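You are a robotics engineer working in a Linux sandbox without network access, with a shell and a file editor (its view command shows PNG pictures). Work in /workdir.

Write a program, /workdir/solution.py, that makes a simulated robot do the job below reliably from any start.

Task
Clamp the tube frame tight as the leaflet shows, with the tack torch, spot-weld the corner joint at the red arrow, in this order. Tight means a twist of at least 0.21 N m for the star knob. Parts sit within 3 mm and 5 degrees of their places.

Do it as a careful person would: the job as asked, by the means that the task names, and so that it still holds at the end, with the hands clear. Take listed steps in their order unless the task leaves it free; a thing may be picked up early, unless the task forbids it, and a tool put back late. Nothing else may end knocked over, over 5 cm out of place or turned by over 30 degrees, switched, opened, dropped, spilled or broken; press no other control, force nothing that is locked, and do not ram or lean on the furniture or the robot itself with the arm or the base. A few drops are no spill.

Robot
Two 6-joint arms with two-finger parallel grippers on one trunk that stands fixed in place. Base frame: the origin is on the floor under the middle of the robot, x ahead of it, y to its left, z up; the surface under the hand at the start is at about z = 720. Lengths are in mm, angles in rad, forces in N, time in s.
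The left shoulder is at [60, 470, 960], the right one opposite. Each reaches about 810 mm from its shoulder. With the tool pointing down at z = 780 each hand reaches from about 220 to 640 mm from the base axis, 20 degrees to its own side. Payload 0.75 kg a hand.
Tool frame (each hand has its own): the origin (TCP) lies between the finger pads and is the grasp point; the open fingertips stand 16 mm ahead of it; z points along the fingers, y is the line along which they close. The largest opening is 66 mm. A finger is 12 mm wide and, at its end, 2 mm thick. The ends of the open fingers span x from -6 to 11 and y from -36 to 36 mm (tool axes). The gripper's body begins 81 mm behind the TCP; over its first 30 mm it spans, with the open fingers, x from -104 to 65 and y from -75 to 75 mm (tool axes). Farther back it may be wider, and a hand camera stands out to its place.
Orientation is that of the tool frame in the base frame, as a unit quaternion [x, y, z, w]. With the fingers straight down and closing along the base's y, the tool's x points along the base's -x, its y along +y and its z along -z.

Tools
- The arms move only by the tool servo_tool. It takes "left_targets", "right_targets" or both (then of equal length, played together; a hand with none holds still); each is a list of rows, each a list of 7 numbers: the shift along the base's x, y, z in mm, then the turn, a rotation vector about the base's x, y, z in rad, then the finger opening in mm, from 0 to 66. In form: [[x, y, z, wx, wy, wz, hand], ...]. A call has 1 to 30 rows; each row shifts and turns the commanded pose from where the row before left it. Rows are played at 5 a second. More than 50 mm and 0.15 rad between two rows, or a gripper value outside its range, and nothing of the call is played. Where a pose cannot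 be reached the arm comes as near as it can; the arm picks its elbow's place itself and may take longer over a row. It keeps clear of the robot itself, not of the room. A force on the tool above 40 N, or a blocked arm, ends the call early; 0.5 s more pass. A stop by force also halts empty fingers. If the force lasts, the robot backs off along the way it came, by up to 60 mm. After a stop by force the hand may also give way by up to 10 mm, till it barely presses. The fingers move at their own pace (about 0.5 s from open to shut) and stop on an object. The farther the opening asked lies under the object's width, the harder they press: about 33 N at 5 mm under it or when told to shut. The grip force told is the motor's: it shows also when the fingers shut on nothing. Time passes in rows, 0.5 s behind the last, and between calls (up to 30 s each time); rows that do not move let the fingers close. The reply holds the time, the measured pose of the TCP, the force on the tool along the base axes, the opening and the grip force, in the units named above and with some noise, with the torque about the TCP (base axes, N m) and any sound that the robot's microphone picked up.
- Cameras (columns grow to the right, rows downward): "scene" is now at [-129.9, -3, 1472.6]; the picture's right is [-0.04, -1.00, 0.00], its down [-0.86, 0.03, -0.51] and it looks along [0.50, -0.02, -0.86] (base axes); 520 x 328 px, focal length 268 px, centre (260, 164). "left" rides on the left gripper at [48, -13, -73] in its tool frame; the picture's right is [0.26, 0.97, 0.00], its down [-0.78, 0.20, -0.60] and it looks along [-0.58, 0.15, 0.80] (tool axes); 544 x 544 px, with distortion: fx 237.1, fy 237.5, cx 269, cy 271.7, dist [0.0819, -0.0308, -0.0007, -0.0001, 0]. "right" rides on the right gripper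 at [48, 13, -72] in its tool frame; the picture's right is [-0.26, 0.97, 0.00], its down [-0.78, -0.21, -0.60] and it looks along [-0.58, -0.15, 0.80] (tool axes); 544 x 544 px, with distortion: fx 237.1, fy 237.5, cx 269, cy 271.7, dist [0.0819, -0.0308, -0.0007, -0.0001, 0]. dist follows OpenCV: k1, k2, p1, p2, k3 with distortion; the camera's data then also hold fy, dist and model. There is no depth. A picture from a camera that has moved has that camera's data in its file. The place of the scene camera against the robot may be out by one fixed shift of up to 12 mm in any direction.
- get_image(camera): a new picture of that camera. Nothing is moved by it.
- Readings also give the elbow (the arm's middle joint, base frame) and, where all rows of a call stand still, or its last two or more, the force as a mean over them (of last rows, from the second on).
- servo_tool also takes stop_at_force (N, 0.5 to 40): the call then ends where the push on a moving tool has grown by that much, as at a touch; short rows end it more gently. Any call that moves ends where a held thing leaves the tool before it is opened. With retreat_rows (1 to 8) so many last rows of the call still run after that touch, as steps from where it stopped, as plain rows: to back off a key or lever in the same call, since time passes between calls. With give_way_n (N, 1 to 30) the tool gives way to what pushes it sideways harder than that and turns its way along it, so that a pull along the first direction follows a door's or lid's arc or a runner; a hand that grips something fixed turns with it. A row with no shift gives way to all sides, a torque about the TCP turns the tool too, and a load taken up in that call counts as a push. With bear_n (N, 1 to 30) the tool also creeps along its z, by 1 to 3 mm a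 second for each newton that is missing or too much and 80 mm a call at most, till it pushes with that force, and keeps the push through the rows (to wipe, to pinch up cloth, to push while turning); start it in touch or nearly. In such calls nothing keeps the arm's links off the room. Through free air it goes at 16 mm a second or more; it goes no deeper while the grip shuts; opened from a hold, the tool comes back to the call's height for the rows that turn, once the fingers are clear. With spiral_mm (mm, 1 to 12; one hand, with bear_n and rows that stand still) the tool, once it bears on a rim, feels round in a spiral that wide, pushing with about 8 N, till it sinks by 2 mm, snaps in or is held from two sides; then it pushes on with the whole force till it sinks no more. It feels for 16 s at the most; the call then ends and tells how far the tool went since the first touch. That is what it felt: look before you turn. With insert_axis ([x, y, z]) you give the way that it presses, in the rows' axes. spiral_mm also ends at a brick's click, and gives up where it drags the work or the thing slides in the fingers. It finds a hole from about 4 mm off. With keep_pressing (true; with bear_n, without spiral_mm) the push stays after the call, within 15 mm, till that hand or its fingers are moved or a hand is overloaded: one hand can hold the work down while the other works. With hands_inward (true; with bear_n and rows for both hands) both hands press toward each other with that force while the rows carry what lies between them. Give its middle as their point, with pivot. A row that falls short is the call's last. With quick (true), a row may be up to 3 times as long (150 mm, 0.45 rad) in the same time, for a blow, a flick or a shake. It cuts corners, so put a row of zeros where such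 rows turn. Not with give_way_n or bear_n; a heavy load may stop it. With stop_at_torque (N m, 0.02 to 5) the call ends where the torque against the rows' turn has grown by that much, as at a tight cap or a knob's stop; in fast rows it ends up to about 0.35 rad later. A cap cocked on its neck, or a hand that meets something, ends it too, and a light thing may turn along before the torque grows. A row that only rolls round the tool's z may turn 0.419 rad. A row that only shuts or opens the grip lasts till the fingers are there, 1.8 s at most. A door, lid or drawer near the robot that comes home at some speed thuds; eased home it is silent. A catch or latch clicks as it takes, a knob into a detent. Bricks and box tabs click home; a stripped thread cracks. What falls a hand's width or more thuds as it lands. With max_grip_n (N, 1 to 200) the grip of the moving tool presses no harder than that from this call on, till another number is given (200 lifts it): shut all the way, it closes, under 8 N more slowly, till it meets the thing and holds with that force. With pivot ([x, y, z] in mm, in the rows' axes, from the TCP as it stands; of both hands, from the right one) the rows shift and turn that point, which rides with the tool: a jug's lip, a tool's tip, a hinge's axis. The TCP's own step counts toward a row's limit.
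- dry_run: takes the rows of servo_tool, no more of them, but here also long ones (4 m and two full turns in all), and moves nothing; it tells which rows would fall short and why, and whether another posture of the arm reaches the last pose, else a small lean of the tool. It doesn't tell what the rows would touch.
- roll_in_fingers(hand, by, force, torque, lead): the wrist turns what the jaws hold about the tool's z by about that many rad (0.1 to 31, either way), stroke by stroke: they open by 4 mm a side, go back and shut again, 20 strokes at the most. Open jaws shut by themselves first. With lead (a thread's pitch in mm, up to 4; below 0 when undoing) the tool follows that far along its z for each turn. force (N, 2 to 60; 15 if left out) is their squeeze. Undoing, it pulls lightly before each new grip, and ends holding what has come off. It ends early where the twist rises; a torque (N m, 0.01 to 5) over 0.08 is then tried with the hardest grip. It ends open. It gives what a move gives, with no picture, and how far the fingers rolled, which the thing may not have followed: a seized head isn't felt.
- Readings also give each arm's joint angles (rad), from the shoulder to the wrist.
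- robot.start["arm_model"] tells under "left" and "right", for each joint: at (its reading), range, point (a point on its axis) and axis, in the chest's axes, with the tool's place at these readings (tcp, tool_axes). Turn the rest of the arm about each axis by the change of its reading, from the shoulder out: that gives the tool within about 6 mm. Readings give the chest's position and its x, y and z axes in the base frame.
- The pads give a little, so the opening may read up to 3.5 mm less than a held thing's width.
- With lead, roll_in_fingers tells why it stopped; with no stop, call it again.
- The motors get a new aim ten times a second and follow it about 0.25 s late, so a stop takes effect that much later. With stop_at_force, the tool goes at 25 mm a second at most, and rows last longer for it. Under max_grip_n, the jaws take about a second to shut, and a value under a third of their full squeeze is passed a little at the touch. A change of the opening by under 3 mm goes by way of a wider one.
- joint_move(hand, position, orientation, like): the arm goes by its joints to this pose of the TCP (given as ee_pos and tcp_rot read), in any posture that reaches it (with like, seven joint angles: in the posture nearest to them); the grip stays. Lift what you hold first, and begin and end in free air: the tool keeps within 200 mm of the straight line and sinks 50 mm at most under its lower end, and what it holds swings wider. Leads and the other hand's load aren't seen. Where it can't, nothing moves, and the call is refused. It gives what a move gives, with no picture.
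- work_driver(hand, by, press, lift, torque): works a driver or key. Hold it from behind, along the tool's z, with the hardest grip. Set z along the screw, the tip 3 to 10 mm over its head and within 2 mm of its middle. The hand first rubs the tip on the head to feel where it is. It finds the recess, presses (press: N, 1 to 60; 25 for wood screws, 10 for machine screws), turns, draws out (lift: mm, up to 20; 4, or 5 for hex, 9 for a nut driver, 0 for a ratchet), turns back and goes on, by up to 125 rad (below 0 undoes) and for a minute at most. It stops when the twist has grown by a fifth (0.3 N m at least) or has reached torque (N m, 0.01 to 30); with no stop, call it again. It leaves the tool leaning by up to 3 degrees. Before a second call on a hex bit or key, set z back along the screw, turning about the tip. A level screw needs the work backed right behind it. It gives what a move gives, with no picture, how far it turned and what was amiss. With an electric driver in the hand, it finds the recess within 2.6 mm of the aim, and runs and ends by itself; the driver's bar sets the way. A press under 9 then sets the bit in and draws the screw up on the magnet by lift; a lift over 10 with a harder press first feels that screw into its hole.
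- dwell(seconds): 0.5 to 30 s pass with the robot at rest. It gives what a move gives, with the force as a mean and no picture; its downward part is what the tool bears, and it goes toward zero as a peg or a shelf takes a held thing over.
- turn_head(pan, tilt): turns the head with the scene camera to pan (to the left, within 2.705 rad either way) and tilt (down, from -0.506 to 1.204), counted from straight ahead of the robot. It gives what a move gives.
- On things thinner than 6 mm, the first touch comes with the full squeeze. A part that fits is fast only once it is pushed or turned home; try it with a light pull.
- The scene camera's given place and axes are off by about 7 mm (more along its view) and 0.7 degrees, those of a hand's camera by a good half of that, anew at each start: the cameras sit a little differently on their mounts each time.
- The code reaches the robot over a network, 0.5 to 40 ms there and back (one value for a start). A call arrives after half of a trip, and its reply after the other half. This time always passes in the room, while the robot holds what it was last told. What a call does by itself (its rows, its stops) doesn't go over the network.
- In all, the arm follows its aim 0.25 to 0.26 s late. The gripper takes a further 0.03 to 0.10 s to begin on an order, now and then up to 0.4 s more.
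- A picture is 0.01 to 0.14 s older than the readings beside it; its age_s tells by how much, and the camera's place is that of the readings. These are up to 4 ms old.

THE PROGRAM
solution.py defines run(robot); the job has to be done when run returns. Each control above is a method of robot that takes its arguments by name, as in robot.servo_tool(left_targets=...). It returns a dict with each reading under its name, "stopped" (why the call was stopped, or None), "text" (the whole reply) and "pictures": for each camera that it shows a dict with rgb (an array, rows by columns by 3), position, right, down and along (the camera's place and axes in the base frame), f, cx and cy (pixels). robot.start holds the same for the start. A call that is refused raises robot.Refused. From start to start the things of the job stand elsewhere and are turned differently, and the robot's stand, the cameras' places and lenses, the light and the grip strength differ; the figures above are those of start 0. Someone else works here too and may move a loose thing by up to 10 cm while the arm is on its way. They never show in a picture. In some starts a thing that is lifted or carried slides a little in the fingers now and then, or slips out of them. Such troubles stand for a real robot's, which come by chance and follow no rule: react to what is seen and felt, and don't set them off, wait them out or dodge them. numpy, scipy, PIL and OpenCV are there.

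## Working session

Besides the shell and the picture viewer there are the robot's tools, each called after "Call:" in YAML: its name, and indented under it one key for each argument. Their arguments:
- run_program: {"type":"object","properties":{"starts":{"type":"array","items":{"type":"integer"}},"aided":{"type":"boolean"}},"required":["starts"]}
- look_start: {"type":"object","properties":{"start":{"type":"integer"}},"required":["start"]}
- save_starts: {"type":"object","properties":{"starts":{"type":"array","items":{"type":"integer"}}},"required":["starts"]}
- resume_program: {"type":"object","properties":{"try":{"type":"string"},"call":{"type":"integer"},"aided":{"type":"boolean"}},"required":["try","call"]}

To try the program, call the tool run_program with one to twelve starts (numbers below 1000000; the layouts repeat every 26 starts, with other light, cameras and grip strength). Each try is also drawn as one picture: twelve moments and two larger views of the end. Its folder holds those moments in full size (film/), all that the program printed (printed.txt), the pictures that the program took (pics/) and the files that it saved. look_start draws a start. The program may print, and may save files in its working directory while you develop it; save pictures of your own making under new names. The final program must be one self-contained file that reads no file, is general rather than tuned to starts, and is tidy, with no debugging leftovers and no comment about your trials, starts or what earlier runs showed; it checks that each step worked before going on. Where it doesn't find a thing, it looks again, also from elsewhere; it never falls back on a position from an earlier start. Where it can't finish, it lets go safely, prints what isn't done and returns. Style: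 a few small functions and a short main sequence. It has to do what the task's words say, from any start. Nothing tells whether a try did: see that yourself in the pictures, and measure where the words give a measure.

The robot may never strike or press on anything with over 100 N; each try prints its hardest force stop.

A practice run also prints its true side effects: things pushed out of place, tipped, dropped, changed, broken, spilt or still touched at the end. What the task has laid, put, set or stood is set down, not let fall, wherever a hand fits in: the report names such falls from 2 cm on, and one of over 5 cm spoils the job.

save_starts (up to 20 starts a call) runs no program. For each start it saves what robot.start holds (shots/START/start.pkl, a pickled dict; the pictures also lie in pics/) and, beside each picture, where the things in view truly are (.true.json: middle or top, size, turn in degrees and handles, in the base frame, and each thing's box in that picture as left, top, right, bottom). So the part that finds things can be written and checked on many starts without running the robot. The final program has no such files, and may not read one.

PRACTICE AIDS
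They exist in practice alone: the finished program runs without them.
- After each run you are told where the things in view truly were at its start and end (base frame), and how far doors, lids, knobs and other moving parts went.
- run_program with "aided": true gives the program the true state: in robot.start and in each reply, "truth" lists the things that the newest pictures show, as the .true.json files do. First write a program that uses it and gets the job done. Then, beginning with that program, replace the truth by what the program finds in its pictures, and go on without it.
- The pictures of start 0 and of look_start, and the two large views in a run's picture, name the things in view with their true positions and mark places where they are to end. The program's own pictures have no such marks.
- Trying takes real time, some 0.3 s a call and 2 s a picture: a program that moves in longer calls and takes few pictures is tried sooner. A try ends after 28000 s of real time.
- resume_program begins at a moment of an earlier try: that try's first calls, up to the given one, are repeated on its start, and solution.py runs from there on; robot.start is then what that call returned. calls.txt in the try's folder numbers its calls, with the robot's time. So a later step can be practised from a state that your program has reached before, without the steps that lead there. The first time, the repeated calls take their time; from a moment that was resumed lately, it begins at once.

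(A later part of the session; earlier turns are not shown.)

View /workdir/tmp/a.png

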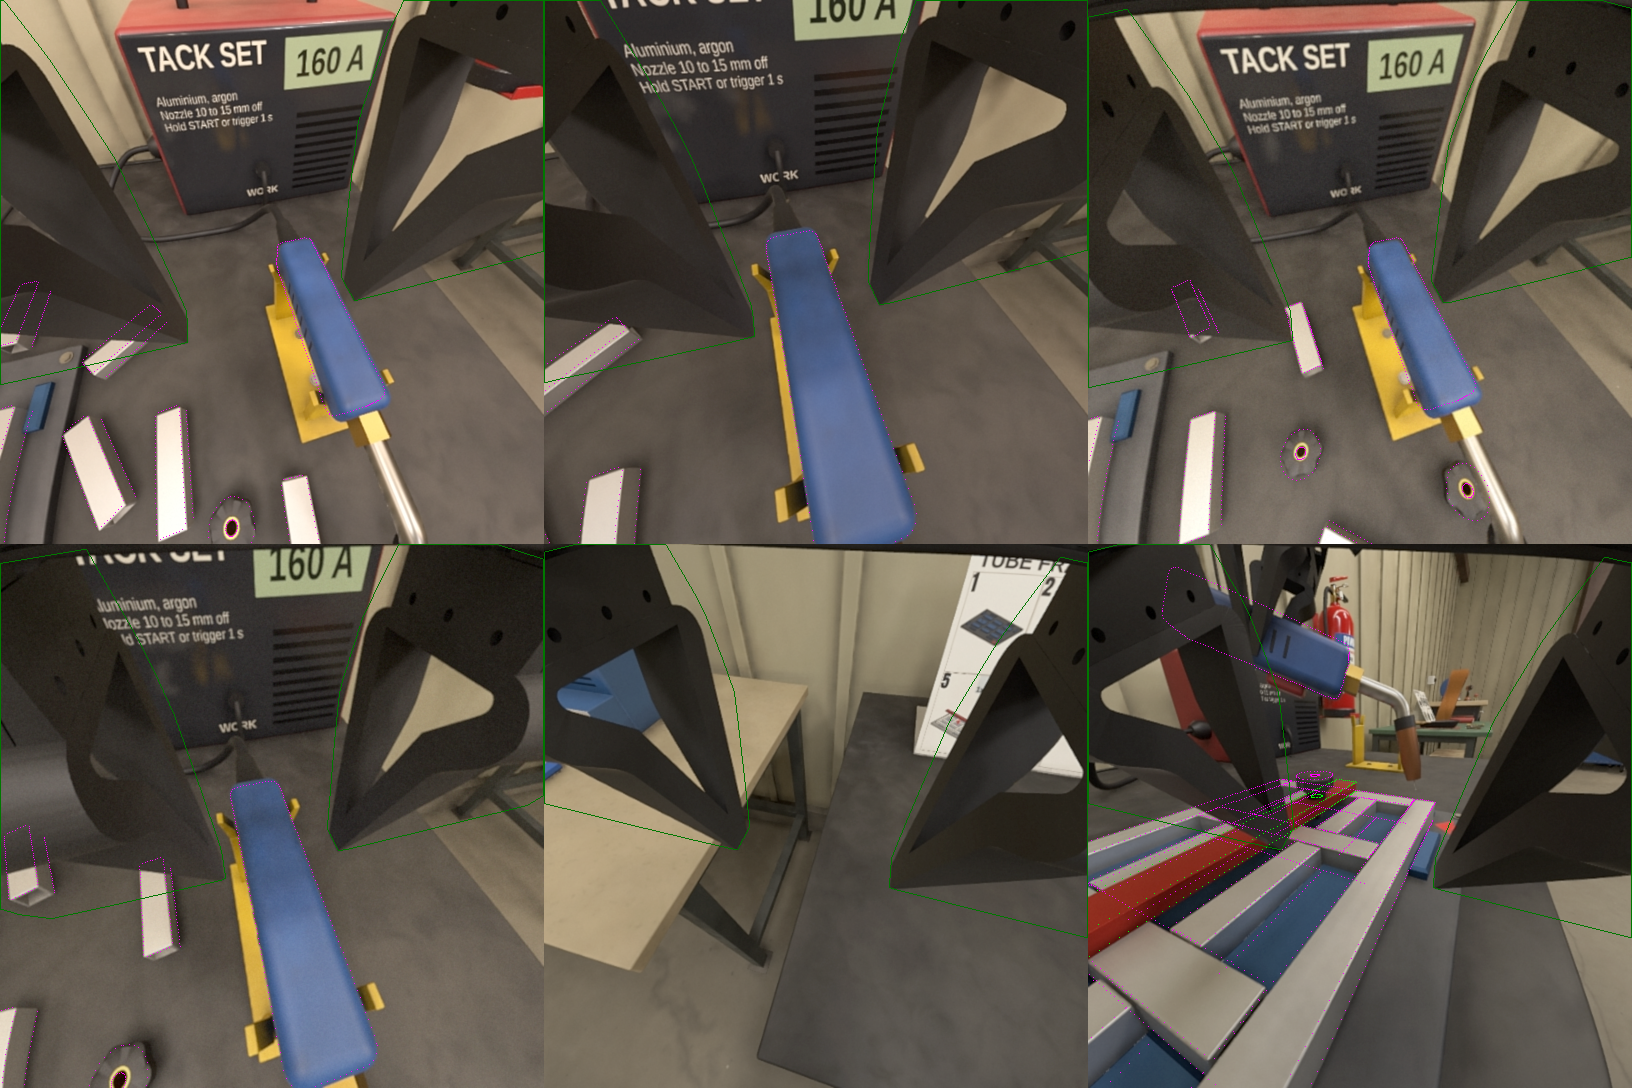

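```bash
cd /workdir && wc -l src/*.py && cat src/i_torch.py && cat src/z_main.py
```

```text
  114 src/a_geometry.py
  212 src/b_vision.py
  262 src/c_parts.py
  257 src/d_arm.py
  146 src/e_plan.py
  318 src/f_cell.py
   84 src/g_fit.py
  105 src/h_knob.py
  110 src/i_torch.py
   56 src/z_main.py
 1664 total


# ---------------------------------------------------------------- the weld

TORCH_GRASP = shift(5, 0, -12) @ DOWN @ inv(FINGERTIP)
TORCH_TILT = ry(-20 * DEG) @ rx(10 * DEG)
STAND_OFF, SLACK_YAW = 12.0, 30 * DEG
TRIGGER_PUSH, UNDER = np.r_[8, np.linspace(15, 35, 14), 35, 35, 0], 10.0
MOUTH, TRIGGER = NOZZLE @ shift(x=-23), shift(-20, 4, -26)


def aimed(cell, yaw):
    """The torch's pose with its nozzle at the stand-off from the joint."""
    return flat(*cell.joint, yaw) @ TORCH_TILT @ shift(*-apply(MOUTH, (-STAND_OFF, 0, 0)))


def plan_tack(cell):
    """The least yaw of the torch at which the left fingertips reach under its trigger, and their pose on the torch."""
    pokes = [TRIGGER @ rz(slant * DEG) @ rx(90 * DEG) @ rz(np.pi) @ inv(FINGERTIP) for slant in range(-35, 11, 5)]
    for yaw in np.arange(26, 66) * DEG:
        spares = [min(cell.left.spare_reach(shift(z=-z) @ aimed(cell, yaw) @ poke @ shift(z=depth), SWIVEL)
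                      for z, depth in ((0, 0), (UNDER, 7), (UNDER, -45))) for poke in pokes]
        if max(spares) > 0:
            return yaw, pokes[np.argmax(spares)]
    raise Failed("the trigger is not within reach")


def seen_off(pics, part, sigma, boxes=(), ends="all"):
    """The shift that takes a part to where the pictures show it."""
    seen = Part(part.kind, part.pose)
    score = fit_box(pics, seen, np.r_[sigma, [1e-5] * 3], (16, 7, 3, 1.5), boxes, ends)
    log("seen", part.kind, round(float(score), 2), getattr(seen, "info", None), (seen.pose - part.pose)[:3, 3])  #DBG
    if score < 0.35:
        raise Again(f"the {part.kind} is not to be seen")
    return (seen.pose - part.pose)[:3, 3]


def nozzle_offset(cell):
    """By how much the nozzle lies off where the right arm takes it to be.
    The left hand sees it from two sides, and measures it against the tube under it."""
    left, pics = cell.left, []
    for aside, height, yaw, lean in ((-90, 80, 20, 30), (60, 70, -15, 30)):
        poses = [left.view_of(cell.joint[:2], ahead, aside, height, yaw, lean) for ahead in range(-60, -300, -20)]
        cell.travel(left, next((pose for pose in poses if cell.free(left, pose, 25)), poses[-1]), OPEN)
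        pics.append(cell.look(left))
    cell.watch(cell.right)
    tube = min(cell.parts, key=lambda part: norm(part.pose[:3, 3] - cell.joint * [0, 1, 0.5]))
    level = seen_off(pics, tube, (0.1, 0.3, 2), cell.covers(tube), "none")
    return seen_off(pics, Part("nozzle", cell.right.load.pose @ NOZZLE), (4, 4, 4)) - level


def has_bead(pic, joint):
    """Whether a shiny bead shows on the joint; bare tubes look the same all along their seam."""
    patch = sample(pic.grey, pic.project(grid(range(-9, 10), range(-5, 6), [-0.5]) + joint)).reshape(19, -1)
    log("bead", np.std(patch - np.median(patch, 1, keepdims=True)) / patch.mean())  #DBG
    return np.std(patch - np.median(patch, 1, keepdims=True)) > 0.06 * patch.mean()


def hold_still(arm, pose):
    """Brings the torch's mouth to where it lies in this pose, and keeps it there."""
    for attempt in range(10):
        arm.go(shift(z=7) @ pose @ inv(arm.hold), pose @ inv(arm.hold))
        arm.relax()
        miss = ((arm.load.pose - pose) @ MOUTH)[:3, 3]
        log("aim", miss)  #DBG
        if (abs(miss) < np.array([1.5, 1.5, 0.7]) * (1 + attempt / 9)).all():
            return True
    return False


def pull_trigger(arm, touch):
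    """Pushes the trigger up for three seconds, slowly harder so that the torch stays put, and lets go."""
    rows = arm.rows_along(arm.straight([touch], 4))
    for arm.push in -TRIGGER_PUSH:
        rows += arm.rows_to(arm.target)
    arm.send(rows + arm.rows_along(arm.straight([shift(z=-UNDER) @ touch], 8)))
    log("off", len(rows), (arm.pose - touch)[:3, 3], arm.robot.torch())  #DBG


def fire(cell):
    """Aims the held torch at the joint and pulls its trigger with the left hand."""
    left, right = cell.arms
    yaw, poke = plan_tack(cell)
    log("TACK", yaw / DEG)  #DBG
    above = shift(z=30) @ aimed(cell, min(yaw, SLACK_YAW))
    cell.travel(right, above @ inv(right.hold))
    cell.steer(right, shift(z=12) @ aimed(cell, yaw), (2.5, 2.5, 2.5))
    goal = shift(*-nozzle_offset(cell)) @ aimed(cell, yaw)
    touch = goal @ poke
    left.set_grip(0, 1)
    cell.travel(left, shift(z=-UNDER) @ touch @ shift(z=-45))
    cell.watch(right)
    touch = shift(*seen_off([cell.look(left)], right.load, (3, 2, 3))) @ touch
    if left.settle(shift(z=-UNDER) @ touch, (2.5, 2.5, 2.5)) and hold_still(right, goal):
        pull_trigger(left, touch)
    left.go(shift(z=-UNDER) @ touch @ shift(z=-45), touch @ shift(z=-90))
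    right.go(above @ inv(right.hold))
    cell.park(left)


def weld(cell):
    """Takes the torch, tacks the joint, puts the torch back in its stand and looks for the bead."""
    torch = next(part for part in cell.parts if part.kind == "tack torch")
    cell.right.base = cell.right.fitted_base
    stop = Stop(0, torch.pose @ TORCH_GRASP, np.array([0, 0, 45.0]), 50)
    cell.take(Leg(cell.right, TORCH_GRASP, stop, None, 0), torch)
    fire(cell)
    cell.put_back(cell.right)
    if not has_bead(cell.view(cell.joint[:2]), cell.joint):
        raise Again("no bead shows on the joint")


# ---------------------------------------------------------------- the job

TUBE_SEATS = ([("long tube", flat(x, 0, 10, np.pi / 2)) for x in (-90, 90)]
              + [("cross tube", flat(0, y, 10)) for y in (-150, 150, -50, 50)]
              + [("short tube", flat(x, y, 10, np.pi / 2)) for y in (100, -100, 0) for x in (35, -35)])


def set_up(cell):
    cell.find_station()
    cell.survey()
    for arm in cell.arms:
        cell.calibrate(arm)
    cell.survey()


def lay_tubes(cell):
    for kind, seat in TUBE_SEATS:
        cell.persist(Cell.bring, kind, seat, insert_tube)
        cell.robot.checkpoint(cell)  #DBG


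def lay_bar(cell):
    cell.persist(Cell.bring, "clamp bar", flat(0, 0, 25, np.pi / 2), insert_bar)
    cell.robot.checkpoint(cell)  #DBG


def tighten_knobs(cell):
    for y in (100, -100):
        cell.persist(clamp, flat(0, y, KNOB_STARTED))
        cell.robot.checkpoint(cell)  #DBG


def tack_joint(cell):
    cell.persist(weld)


def job(cell):
    steps = [set_up, lay_tubes, lay_bar, tighten_knobs, tack_joint]
    try:
        while steps:
            steps[0](cell)
            steps.pop(0)
    except (Failed, cell.robot.Refused) as trouble:
        print(f"Stopped, as {trouble}. Not done:", ", ".join(step.__name__.replace("_", " ") for step in steps))
        import traceback; log(traceback.format_exc())  #DBG
    try:
        cell.let_go()
    except (Failed, cell.robot.Refused) as trouble:
        print(f"The hands are not clear, as {trouble}.")


def run(robot):
    import sys; sys.path.insert(0, "/workdir"); import dbg; return dbg.run(robot, globals())  #DBG
    job(Cell(robot))
```

```bash
cd /workdir && cat src/a_geometry.py src/b_vision.py src/c_parts.py
```

```text
"""Builds the tube frame in its jig, clamps it and tacks the marked corner.

Lengths are in mm. The world frame is the jig's: its origin is the middle of the
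plate's top, x points away from the robot, y to the left and z up. Each arm is
calibrated against the jig's blue blocks through its own hand camera.
"""
import itertools

import cv2
import numpy as np
from scipy.optimize import least_squares
from scipy.spatial.transform import Rotation

BENCH_HEIGHT, TABLE = 720.0, -12.0
DEG = np.pi / 180
DOWN = np.diag([-1.0, 1.0, -1.0, 1.0])


def log(*a):  #DBG
    print(CELL.robot.stamp() if CELL else "", *a, file=LOG, flush=True)  #DBG
CELL, LOG = None, None  #DBG
np.set_printoptions(precision=2, suppress=True, linewidth=200)  #DBG
class Failed(Exception):
    """A step that could not be done."""


class Again(Failed):
    """Something is not as expected: look, and try the step again."""


# ---------------------------------------------------------------- poses

def shift(x=0.0, y=0.0, z=0.0):
    pose = np.eye(4)
    pose[:3, 3] = x, y, z
    return pose


def twist(v):
    """Pose of a shift v[:3] and a rotation vector v[3:]; also of a stack of them."""
    v = np.array(v, float)
    pose = np.zeros(v.shape[:-1] + (4, 4))
    pose[..., :3, :3] = Rotation.from_rotvec(v[..., 3:]).as_matrix()
    pose[..., :3, 3] = v[..., :3]
    pose[..., 3, 3] = 1
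    return pose


def untwist(pose):
    return np.r_[pose[:3, 3], Rotation.from_matrix(pose[:3, :3]).as_rotvec()]


def turn(axis, angle):
    pose, i, j = np.eye(4), (axis + 1) % 3, (axis + 2) % 3
    pose[i, i] = pose[j, j] = np.cos(angle)
    pose[j, i], pose[i, j] = np.sin(angle), -np.sin(angle)
    return pose


def rx(angle):
    return turn(0, angle)


def ry(angle):
    return turn(1, angle)


def rz(angle):
    return turn(2, angle)


def flat(x, y, z, yaw=0.0):
    return shift(x, y, z) @ rz(yaw)


def frame(origin, *axes):
    pose = shift(*origin)
    pose[:3, :3] = Rotation.from_matrix(np.array(axes).T).as_matrix()
    return pose


def apply(pose, points):
    """Points carried by a pose; a stack of poses gives a stack of point sets."""
    moved = np.asarray(points, float) @ np.swapaxes(pose[..., :3, :3], -1, -2)
    return moved + (pose[:3, 3] if pose.ndim == 2 else pose[:, None, :3, 3])


def yaw_of(pose):
    return np.arctan2(pose[1, 0], pose[0, 0])


def wrap(angle, period=2 * np.pi):
    return (angle + period / 2) % period - period / 2


def circle(count):
    angles = np.arange(count) * 2 * np.pi / count
    return np.stack([np.cos(angles), np.sin(angles)], 1)


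def grid(*axes):
    return np.stack(np.meshgrid(*axes, indexing="ij"), -1).reshape(-1, len(axes)).astype(float)


def span(x0, x1, y0, y1, z0, z1):
    """The box between these bounds: its pose and half size."""
    return shift((x0 + x1) / 2, (y0 + y1) / 2, (z0 + z1) / 2), np.array([x1 - x0, y1 - y0, z1 - z0]) / 2


def carried(pose, boxes):
    return [(pose @ inner, half) for inner, half in boxes]


inv, norm = np.linalg.inv, np.linalg.norm


# ---------------------------------------------------------------- pictures

class Picture:
    """A picture with its lens. `read` is the camera's pose as the robot reads it,
    `pose` the best estimate of it in the world, `hidden` what the fingers cover."""

    def __init__(self, data):
        self.rgb = data["rgb"].astype(np.float32)
        self.grey = self.rgb.mean(2)
        self.read = frame(*(data[key] for key in ("position", "right", "down", "along")))
        self.focal = np.array([data["f"], data.get("fy", data["f"])])
        self.centre = np.array([data["cx"], data["cy"]])
        self.lens = data.get("dist", np.zeros(5))
        self.pose = self.read
        self.hidden = np.zeros(self.grey.shape, np.float32)

    def distort(self, xy):
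        k1, k2, p1, p2, k3 = self.lens
        x, y = xy[..., 0], xy[..., 1]
        r2 = np.minimum(x * x + y * y, 3.0)
        gain = 1 + r2 * (k1 + r2 * (k2 + r2 * k3))
        return np.stack([x * gain + 2 * p1 * x * y + p2 * (r2 + 2 * x * x),
                         y * gain + p1 * (r2 + 2 * y * y) + 2 * p2 * x * y], -1)

    def pixels(self, points):
        """Pixels of points given in the camera's frame."""
        xy = np.clip(points[..., :2] / np.maximum(points[..., 2:], 0.1), -4, 4)
        return self.distort(xy) * self.focal + self.centre

    def project(self, points):
        return self.pixels(apply(inv(self.pose), points))

    def rays(self, pixels):
        """World directions in which pixels look."""
        xy = seen = (np.asarray(pixels, float) - self.centre) / self.focal
        for _ in range(10):
            xy = xy + seen - self.distort(xy)
        rays = np.concatenate([xy, np.ones_like(xy[..., :1])], -1) @ self.pose[:3, :3].T
        return rays / norm(rays, axis=-1, keepdims=True)

    def on_plane(self, pixels, z):
        rays = self.rays(pixels)
        return self.pose[:3, 3] + rays * (z - self.pose[2, 3]) / np.minimum(rays[..., 2:], -1e-3)

    def shows(self, pixels):
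        return sample(self.hidden, pixels, outside=1.0) < 0.01

    def blueness(self):
        red, _, blue = cv2.split(cv2.GaussianBlur(self.rgb, (0, 0), 0.6))
        return (blue - red) / (blue + red + 12)


def sample(image, pixels, outside=0.0):
    """Values of an image at any array of pixels."""
    at = np.asarray(pixels, np.float32).reshape(-1, 2)
    padded = np.resize(at, (len(at) // 1000 + 1, 1000, 2)) if len(at) else np.zeros((1, 1, 2), np.float32)
    values = cv2.remap(image, padded, None, cv2.INTER_LINEAR, borderValue=(outside,) * 3)
    return values.reshape(-1, *image.shape[2:])[:len(at)].reshape(np.shape(pixels)[:-1] + image.shape[2:])


def blobs(mask, least):
    """Pixel coordinates of each connected patch of at least that many pixels."""
    count, labels, stats, _ = cv2.connectedComponentsWithStats(mask.astype(np.uint8), connectivity=4)
    return [np.argwhere(labels == i)[:, ::-1] for i in range(1, count) if stats[i, cv2.CC_STAT_AREA] >= least]


def outline(corners, spacing, margin=1.5):
    """Samples along a level, counter-clockwise polygon: point, direction, outward normal."""
    corners, rows = np.array(corners, float), []
    for a, b in zip(corners, np.roll(corners, -1, 0)):
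        length = norm(b - a)
        along = (b - a) / length
        for s in np.linspace(margin, length - margin, max(int(length / spacing) + 1, 8 if length > 18 else 3)):
            rows.append([a + s * along, along, np.cross(along, [0, 0, 1])])
    return np.array(rows)


def rectangle(x0, x1, y0, y1, z):
    return [(x0, y0, z), (x1, y0, z), (x1, y1, z), (x0, y1, z)]


def edge_pixels(pic, view, edges):
    """Pixels and outward pixel normals of edge samples; `view` is their frame seen from the camera."""
    at = pic.pixels(apply(view, edges[:, 0]))
    along = pic.pixels(apply(view, edges[:, 0] + 0.1 * edges[:, 1])) - at
    out = pic.pixels(apply(view, edges[:, 0] + 0.1 * edges[:, 2])) - at
    normal = along[..., ::-1] * [1, -1] / (norm(along, axis=-1, keepdims=True) + 1e-9)
    return at, normal * np.sign((normal * out).sum(-1, keepdims=True))


def find_steps(field, at, normal, reach):
    """Place and height of the field's best rise within `reach` pixels along each normal."""
    offsets = np.arange(-reach - 1, reach + 1.01, 0.25)
    profile = sample(field, at[:, None] + offsets[:, None] * normal[:, None])
    rise, offsets = profile[:, 6:] - profile[:, :-6], offsets[3:-3]
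    best = np.argmax((rise * (1 - 0.4 * (offsets / reach) ** 2))[:, 1:-1], 1) + 1
    near = abs(np.arange(len(offsets)) - best[:, None]) <= 6
    height = (rise * near).max(1)
    weight = np.maximum(rise - 0.6 * height[:, None], 0) * near + 1e-9 * near
    return at + ((weight * offsets).sum(1) / weight.sum(1))[:, None] * normal, height


def solve(errors, x, sigma, scale):
    """Robust least squares with a prior of zero +- sigma; gives the solution and its spread."""
    for _ in range(5):
        error = errors(x)
        slope = np.stack([(errors(x + 0.001 * step) - error) / 0.001 for step in np.diag(sigma)], 1)
        weighted = slope.T / (scale ** 2 + error ** 2) / 4
        spread = inv(weighted @ slope + np.eye(len(x)))
        x = x - sigma * (spread @ (weighted @ error + x / sigma))
    return x, spread * np.outer(sigma, sigma)


def behind(eye, points, boxes):
    """Which points are covered from `eye` by one of the boxes (pose, half size)."""
    covered = np.zeros(len(points), bool)
    for pose, half in boxes:
        start = apply(inv(pose), eye)
        ray = apply(inv(pose), points) - start + 1e-9
        a, b = (-half - start) / ray, (half - start) / ray
        enter, leave = np.minimum(a, b).max(1), np.maximum(a, b).min(1)
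        covered |= (enter < leave) & (leave > 0) & (enter < 1 - 2.5 / norm(ray, axis=1))
    return covered


# ---------------------------------------------------------------- the jig

BLOCK_TOP, BLOCK_WALL, CHAMFER = 7.8, 5.5, 2.3
BLOCKS = [(x0, x1, y - 39.65, y + 39.65)
          for x0, x1 in ((-79.65, -45.35), (-24.65, 24.65), (45.35, 79.65)) for y in (-100, 0, 100)]
BLOCKS += [(*sorted((sx * x0, sx * x1)), *sorted((sy * y0, sy * y1))) for sx in (-1, 1) for sy in (-1, 1)
           for x0, x1, y0, y1 in ((100.35, 113.45, 60.4, 119.6), (60.3, 99.6, 160.35, 173.5))]
BLOCK_CENTRES = np.array([((x0 + x1) / 2, (y0 + y1) / 2, BLOCK_WALL) for x0, x1, y0, y1 in BLOCKS])
BLOCK_AREAS = np.array([(x1 - x0 + 3) * (y1 - y0 + 3) for x0, x1, y0, y1 in BLOCKS])


def block_edges():
    """Samples on the blocks' level edges: point, direction, and the normals of both faces."""
    up, rows = np.array([0, 0, 1.0]), []
    for x0, x1, y0, y1 in BLOCKS:
        for z, inset, faces in ((0, 0, (-9, 0)), (BLOCK_WALL, 0, (0, 1)), (BLOCK_TOP, CHAMFER, (1, 9))):
            for point, along, out in outline(rectangle(x0 + inset, x1 - inset, y0 + inset, y1 - inset, z), 5, 2.5):
                a, b = (np.sign(k) * up if abs(k) > 1 else out + k * up for k in faces)
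                rows.append([point, along, a + b, a, b])
    return np.array(rows)


BLOCK_EDGES = block_edges()


def match_blocks(pic, sigma):
    """Moves the picture's pose so that its blue patches fall on the blocks, if enough of them do."""
    patches = [p for p in blobs(pic.blueness() > 0.12, 12) if pic.shows(p + [[[3, 3]], [[-3, -3]]]).all()]
    shapes = [cv2.minAreaRect(pic.on_plane(p, BLOCK_WALL)[:, :2].astype(np.float32)) for p in patches]
    if len(shapes) < 6:
        return False
    centres, areas = np.array([(*s[0], BLOCK_WALL) for s in shapes]), np.array([np.prod(s[1]) + 1 for s in shapes])
    alike = abs(np.log(areas[:, None] / BLOCK_AREAS)) < 0.75
    pixels = pic.project(centres)

    def pairs(points, limit):
        gaps = np.where(alike, norm(points[:, None] - BLOCK_CENTRES, axis=2), 1e3)
        return gaps.argmin(1), np.maximum(1 - (gaps.min(1) / limit) ** 2, 0)

    guesses = [shift(*BLOCK_CENTRES[j]) @ rz(yaw) @ shift(*-centres[i])
               for i, j in np.argwhere(alike) for yaw in np.arange(-24, 25, 4) * DEG]
    if not guesses:
        return False
    pic.pose = max(guesses, key=lambda guess: pairs(apply(guess, centres), 24)[1].sum()) @ pic.pose
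    for limit in (24, 15, 10):
        block, good = pairs(pic.on_plane(pixels, BLOCK_WALL), limit)
        if (good > 0).sum() < 6:
            return False
        points, targets, start = BLOCK_CENTRES[block[good > 0]], pixels[good > 0], pic.pose
        x, _ = solve(lambda x: (pic.pixels(apply(inv(start @ twist(x)), points)) - targets).ravel(),
                     np.zeros(6), sigma, 1.0)
        pic.pose = start @ twist(x)
    return True


def track_jig(pic, sigma, boxes=(), reaches=(8, 4, 2)):
    """Refines the picture's pose on the blocks' outlines. Gives its spread, or None if they don't fit."""
    start, x, blue = pic.pose, np.zeros(6), pic.blueness()
    if (blue > 0.15).sum() < 100:
        return None
    field = pic.rgb[..., 0] - pic.rgb[..., 2] * np.median((pic.rgb[..., 0] / (pic.rgb[..., 2] + 1))[blue > 0.15])
    eye = start[:3, 3]
    facing = np.einsum("nfk,nk->nf", BLOCK_EDGES[:, 3:], eye - BLOCK_EDGES[:, 0]) > 0
    edges = BLOCK_EDGES[facing[:, 0] != facing[:, 1]]
    blocks = [(shift(*c[:2], 0), np.array([(x1 - x0) / 2 - 1, (y1 - y0) / 2 - 1, BLOCK_WALL + 1]))
              for c, (x0, x1, y0, y1) in zip(BLOCK_CENTRES, BLOCKS)]
    edges = edges[~behind(eye, edges[:, 0], [*((pose, half + 1) for pose, half in boxes), *blocks])]
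    for reach in reaches:
        at, normal = edge_pixels(pic, inv(start @ twist(x)), edges)
        found, height = find_steps(field, at, normal, reach)
        shown = pic.shows(at + 3 * normal) & pic.shows(at - 3 * normal)
        use = shown & (height > 5) & (sample(blue, found - 2 * normal) > 0.1) & (sample(blue, found + 2 * normal) < 0.06)
        if use.sum() < 30:
            return None

        def errors(x):
            return ((pic.pixels(apply(inv(start @ twist(x)), edges[use, 0])) - found[use]) * normal[use]).sum(1)

        x, spread = solve(errors, x, sigma, reach / 6)
    share = (abs(errors(x)) < 0.7).sum() / shown.sum()
    pic.info = (int(shown.sum()), int(use.sum()), round(share, 2), round(float(np.median(abs(errors(x)))), 2))  #DBG
    if share < 0.35:
        return None
    pic.pose = start @ twist(x)
    return spread


# ---------------------------------------------------------------- parts

SIZES = {"long tube": (320, 20, 20), "cross tube": (159, 20, 20), "short tube": (79, 20, 20),
         "clamp bar": (320, 25, 10), "star knob": (32, 32, 20),
         "tack torch": (130, 32, 36), "nozzle": (46, 17, 17), "start button": (26, 26, 16)}
COUNTS = {"long tube": 2, "cross tube": 4, "short tube": 6, "clamp bar": 1, "star knob": 2, "tack torch": 1}
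HOLE, RING = 5.0, 6.0
NOZZLE = shift(-155.5, 0, -59) @ ry(-57 * DEG) @ shift(x=23)
TORCH_ENDS = [span(-130, -65, -7, 7, -11, 8), (NOZZLE @ shift(x=6), np.array([29, 8, 8])), span(65, 110, -9, 9, -9, 9)]
TORCH_HEIGHT, BUTTON_HEIGHT = 91.0, 33.0
ROUNDED = {"tack torch": np.array([corner + 6 * np.array([a * c, a * s, b]) for corner in grid((-59, 59), (-10, 10), (-12, 12))
                                   for a, b in circle(16) for c, s in circle(16)[:8]]),
           "nozzle": np.array([(x, *radius * way) for x, radius in ((-23, 6.3), (-12, 8.3), (23, 8.5)) for way in circle(32)])}


class Part:
    """A part as a box about its middle, with x along its length."""

    def __init__(self, kind, pose):
        self.kind, self.pose, self.half = kind, pose, np.array(SIZES[kind]) / 2
        self.score, self.placed, self.lost = 0.0, False, False
        self.points = np.concatenate([apply(inner, box_points(half, 8)) for inner, half in self.shape])
        if kind == "star knob":
            self.points = self.points[norm(self.points[:, :2], axis=1) < 17.5]

    @property
    def shape(self):
        return [(np.eye(4), self.half), *(TORCH_ENDS if self.kind == "tack torch" else ())]

    @property
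    def box(self):
        return self.pose, self.half * ([0.9, 0.9, 1] if self.kind == "star knob" else 1)

    @property
    def boxes(self):
        return [self.box] + carried(self.pose, self.shape[1:])

    @property
    def on_table(self):
        return self.pose[2, 3] - self.half[2] < TABLE + 1

    def off(self, pose):
        """How far the lower edges of both ends lie from where they would in that pose, along its axes."""
        ends = self.half * [[-1, 0, -1], [1, 0, -1]]
        return apply(inv(pose) @ self.pose, ends) - ends


def box_points(half, spacing):
    """Points on the faces of a box."""
    points = grid(*(np.linspace(-h, h, int(2 * h / spacing) + 2) for h in half))
    return points[(abs(points) >= np.array(half) - 1e-6).any(1)]


def distance_to(box, points):
    """Signed distances of points from a box."""
    out = abs(apply(inv(box[0]), points)) - box[1]
    return norm(np.maximum(out, 0), axis=-1) + np.minimum(out.max(-1), 0)


def paint_of(pic, kind):
    """A picture in which parts of this kind are bright: by their metal, colour or brass ring."""
    red, green, blue = cv2.split(pic.rgb)
    if kind == "star knob":
        return red - np.median(((red + 1) / (blue + 1))[(pic.grey > 25) & (pic.hidden == 0)]) * blue
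    if kind == "nozzle":
        return 300 * (red - green) / (red + green + 60)
    return {"clamp bar": red - green + 40, "tack torch": blue - red}.get(kind, pic.rgb.min(2))


def rim(x, z, radius, outward):
    return [[(x + radius * u, radius * v, z), (-v, u, 0), (outward * u, outward * v, 0)] for u, v in circle(24)]


def silhouette(points, eye):
    """Edge samples round a convex body as the eye sees it."""
    seen = (points - eye) @ np.linalg.svd(eye[None])[2].T
    hull = points[cv2.convexHull((seen[:, 1:] / seen[:, :1]).astype(np.float32), returnPoints=False)[:, 0]]
    hull = np.r_[hull, hull[:1]]
    way = np.r_[0, np.cumsum(norm(np.diff(hull, axis=0), axis=1))]
    ring = np.array([np.interp(np.arange(0, way[-1], 2.0), way, column) for column in hull.T]).T
    along = np.roll(ring, -1, 0) - np.roll(ring, 1, 0)
    out = np.cross(along, ring - eye)
    out *= np.sign((out * ring).sum(1, keepdims=True)) / norm(out, axis=1, keepdims=True)
    return np.stack([ring, along / norm(along, axis=1, keepdims=True), out], 1)


def box_edges(part, eye):
    """Edge samples of the top face, its holes and the foot of the side turned to the eye (in the part's frame),
    the edge that each belongs to, and for each edge how many pixels it may seem to lie off."""
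    a, b, c = part.half
    if part.kind == "star knob":
        return np.array(rim(0, c, RING, 1)), np.full(24, 4), np.ones(6)
    if part.kind in ROUNDED:
        edges = silhouette(ROUNDED[part.kind], eye)
        edges = edges[edges[:, 0, 0] < a - 2] if part.kind == "nozzle" else edges
        return edges, np.where(abs(edges[:, 2, 0]) > 0.3, 5, 4), np.full(6, 0.3)
    edges = outline(rectangle(-a, a, -b, b, c), 3.0, 2.5)
    group = np.round(np.arctan2(edges[:, 2, 1], edges[:, 2, 0]) / (np.pi / 2)).astype(int) % 4
    turned = np.array([eye[0] - a, eye[1] - b, -eye[0] - a, -eye[1] - b])
    side = (group % 2 == 1) & (turned[group] > 6)
    foot = edges[side] - [[0, 0, 2 * c], [0, 0, 0], [0, 0, 1]]
    holes = rim(-100, c, HOLE, -1) + rim(100, c, HOLE, -1) if part.kind == "clamp bar" else []
    blur = np.r_[np.where(turned > -2, 1.0, 0.2), 1.0, 1.0]
    return np.array([*edges, *foot, *holes]), np.r_[group, [4] * len(foot), [5] * len(holes)].astype(int), blur


class Outline:
    """The edges of a part as one picture shows them."""

    def __init__(self, pic, part, boxes, ends):
        self.pic, self.view, self.field = pic, inv(pic.pose) @ part.pose, -paint_of(pic, part.kind)
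        self.edges, self.group, blur = box_edges(part, inv(self.view)[:3, 3])
        self.blur = blur * min(pic.focal[0] / norm(self.view[:3, 3]) + 0.2, 1.5)
        self.end = np.isin(self.group, (0, 2, 5))
        eye, points = pic.pose[:3, 3], apply(part.pose, self.edges[:, 0])
        blend = behind(eye, eye + 4 * (points - eye), [(pose, half + 4) for pose, half in boxes if "tube" in part.kind])
        self.clear = ~behind(eye, points, boxes) & ~(self.end & {"all": False, "clear": blend, "none": True}[ends])

    def search(self, x, reach):
        at, self.normal = edge_pixels(self.pic, self.view @ twist(x), self.edges)
        self.found, height = find_steps(self.field, at, self.normal, reach)
        self.shown = self.clear & self.pic.shows(at + 2 * self.normal) & self.pic.shows(at - 2 * self.normal)
        self.weight = np.sqrt(np.clip(height / 40, 0, 1)) * (self.shown & (height > 7))

    def errors(self, x, bias):
        off = self.pic.pixels(apply(self.view @ twist(x), self.edges[:, 0])) - self.found
        return ((off * self.normal).sum(1) - bias[self.group]) * self.weight


def fit_box(pics, part, sigma, reaches, boxes=(), ends="all"):
    """Moves a part, within sigma along and about its own axes, onto its edges in the pictures; of its ends
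    "all", "none" or those count that stand "clear" of the boxes behind them.
    Gives the share of its visible edges that were found: that of its sides or of its ends, if less."""
    outlines, x = [Outline(pic, part, boxes, ends) for pic in pics], np.zeros(6 + 6 * len(pics))

    def errors(x):
        return np.concatenate([o.errors(x[:6], bias) for o, bias in zip(outlines, x[6:].reshape(-1, 6))])

    def every(name):
        return np.concatenate([getattr(o, name) for o in outlines])

    for reach in reaches:
        for o in outlines:
            o.search(x[:6], reach)
        if np.count_nonzero(every("weight")) < 12:
            return 0.0
        x, _ = solve(errors, x, np.r_[sigma, every("blur")], max(reach / 5, 0.4))
    good, shown, end = abs(errors(x)) < 0.9 * every("weight"), every("shown"), every("end")
    part.pose = part.pose @ twist(x[:6])
    part.info = (int((shown & ~end).sum()), int((good & ~end).sum()), int((shown & end).sum()), int((good & end).sum()))  #DBG
    sides, tips = ((good & which).sum() / (shown & which).sum() if (shown & which).sum() > 3 else 0.6 for which in (~end, end))
    return min(sides, 1.4 * tips)


def on_bench(points):
    """Which points lie on the bench, in front of the leaflet and the welder."""
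    x, y = points[..., 0], points[..., 1]
    return (x > -205) & (x < np.where(y > 30, 265, 335)) & (abs(y) < 620)


def heights_under(points, supports):
    """The height of the topmost of these level boxes under each point."""
    heights = np.full(len(points), TABLE)
    for pose, half in supports:
        over = (abs(apply(inv(pose), points))[:, :2] <= half[:2]).all(1)
        heights[over] = np.maximum(heights[over], pose[2, 3] + half[2])
    return heights


def lay(kind, x, y, yaw, supports):
    """A part lying level on what is there."""
    part = Part(kind, flat(x, y, 0, yaw))
    part.pose[2, 3] = heights_under(apply(part.pose, part.points * [0.9, 0.5, 0]), supports).max() + part.half[2]
    return part


def guess_bars(pic, kinds, supports):
    """Tubes or the bar as patches of the right length suggest them."""
    paint, thick = paint_of(pic, kinds[0]), SIZES[kinds[0]][2]
    ground = pic.on_plane(grid(*map(np.arange, paint.shape))[:, ::-1], TABLE + thick).reshape(*paint.shape, 3)
    bench = on_bench(ground) & (pic.hidden == 0)
    if bench.sum() < 500:
        return
    dark, bright = np.percentile(paint[bench], [40, 99.7])
    for level in (0.3, 0.45, 0.6, 0.75, 0.88):
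        for patch in blobs((pic.hidden == 0) & (paint > dark + level * max(bright - dark, 40)), 25):
            for height in (TABLE, 0, BLOCK_TOP, 20) if bench[patch[:, 1], patch[:, 0]].mean() > 0.5 else ():
                centre, size, angle = cv2.minAreaRect(pic.on_plane(patch, height + thick)[:, :2].astype(np.float32))
                for kind in kinds:
                    if -18 < max(size) - SIZES[kind][0] < 30 and 8 < min(size) < 50:
                        part = lay(kind, *centre, (angle + 90 * (size[0] < size[1])) * DEG, supports)
                        if abs(part.pose[2, 3] - thick / 2 - height) < 1:
                            yield part


def overlap(a, b):
    return distance_to(a.box, apply(b.pose, box_points(b.half * [1, 0, 0], 8))).min() < 3


def find_bars(pic, known, supports):
    """The tubes and the bar that the picture shows besides the known parts."""
    found, sigma = [], np.array([12, 12, 0.01, 1e-5, 1e-5, 0.1])
    for kinds in (["long tube", "cross tube", "short tube"], ["clamp bar"]):
        for part in guess_bars(pic, kinds, supports):
            scale = pic.focal[0] / norm(part.pose[:3, 3] - pic.pose[:3, 3])
            part.score = fit_box([pic], part, sigma, (max(10 * scale, 3), max(4 * scale, 2), 1.5))
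            found.append(part)
    parts = []
    for part in sorted(found, key=lambda part: -part.score - part.half[0] / 1000):
        if part.score > 0.6 and not any(overlap(part, other) for other in (*known, *parts)):
            parts.append(part)
    return parts


def find_torch(pic):
    """The torch in its stand, by its blue handle; None if the picture does not show it."""
    for patch in blobs(pic.blueness() > 0.12, 60):
        centre, size, angle = cv2.minAreaRect(pic.on_plane(patch, TORCH_HEIGHT)[:, :2].astype(np.float32))
        torch = Part("tack torch", flat(*centre, TORCH_HEIGHT, wrap((angle + 90 * (size[0] < size[1])) * DEG, np.pi)))
        if 120 < max(size) < 190 and on_bench(torch.pose[:3, 3]):
            if fit_box([pic], torch, np.array([12, 12, 0.01, 1e-5, 1e-5, 0.1]), (4, 2, 1.5)) > 0.6:
                return torch


def find_button(pic):
    """The green START button; None if the picture does not show it."""
    red, green, blue = cv2.split(pic.rgb)
    for patch in sorted(blobs(green > 1.15 * np.maximum(red, blue) + 8, 5), key=len, reverse=True):
        centre = pic.on_plane(patch, BUTTON_HEIGHT).mean(0)
        if on_bench(centre):
            return Part("start button", shift(*centre))


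def find_joint(pic):
    """The top of the frame's corner joint at the red arrow on the plate; None if no arrow shows."""
    points = grid(range(-134, 135, 2), range(-190, 191, 2), [0])
    red = points[sample(paint_of(pic, "nozzle"), pic.project(points)) > 55]
    return np.r_[np.sign(np.median(red[:, :2], 0)) * (80, 150), 20] if len(red) > 30 else None


def find_knobs(pic, centre, radius, supports):
    """The knobs whose brass rings show about a point, the clearest first."""
    steps = np.arange(-radius, radius + 1)
    pixels = pic.project(grid(steps, steps, [0]) + centre).reshape(len(steps), len(steps), 2)
    brass = np.where(pic.shows(pixels), sample(paint_of(pic, "star knob"), pixels), 0).astype(np.float32)

    def moved(offset):
        return cv2.warpAffine(brass, np.c_[np.eye(2), offset], brass.shape)

    rises = [moved(4.9 * way) - np.maximum(moved(9.2 * way), brass) for way in circle(12)]
    score, knobs = np.partition(rises, 2, axis=0)[2], []
    for patch in blobs(score > 6, 1):
        v, u = patch[score[patch[:, 1], patch[:, 0]].argmax()]
        for height in (TABLE, 0, BLOCK_TOP, 20, 30):
            knob = lay("star knob", *pic.on_plane(pixels[u, v], height + 20)[:2], 0, supports)
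            if knob.pose[2, 3] - 10 < height + 1:
                knob.score = score[u, v]
                knobs.append(knob)
                break
    return sorted(knobs, key=lambda knob: -knob.score)
```

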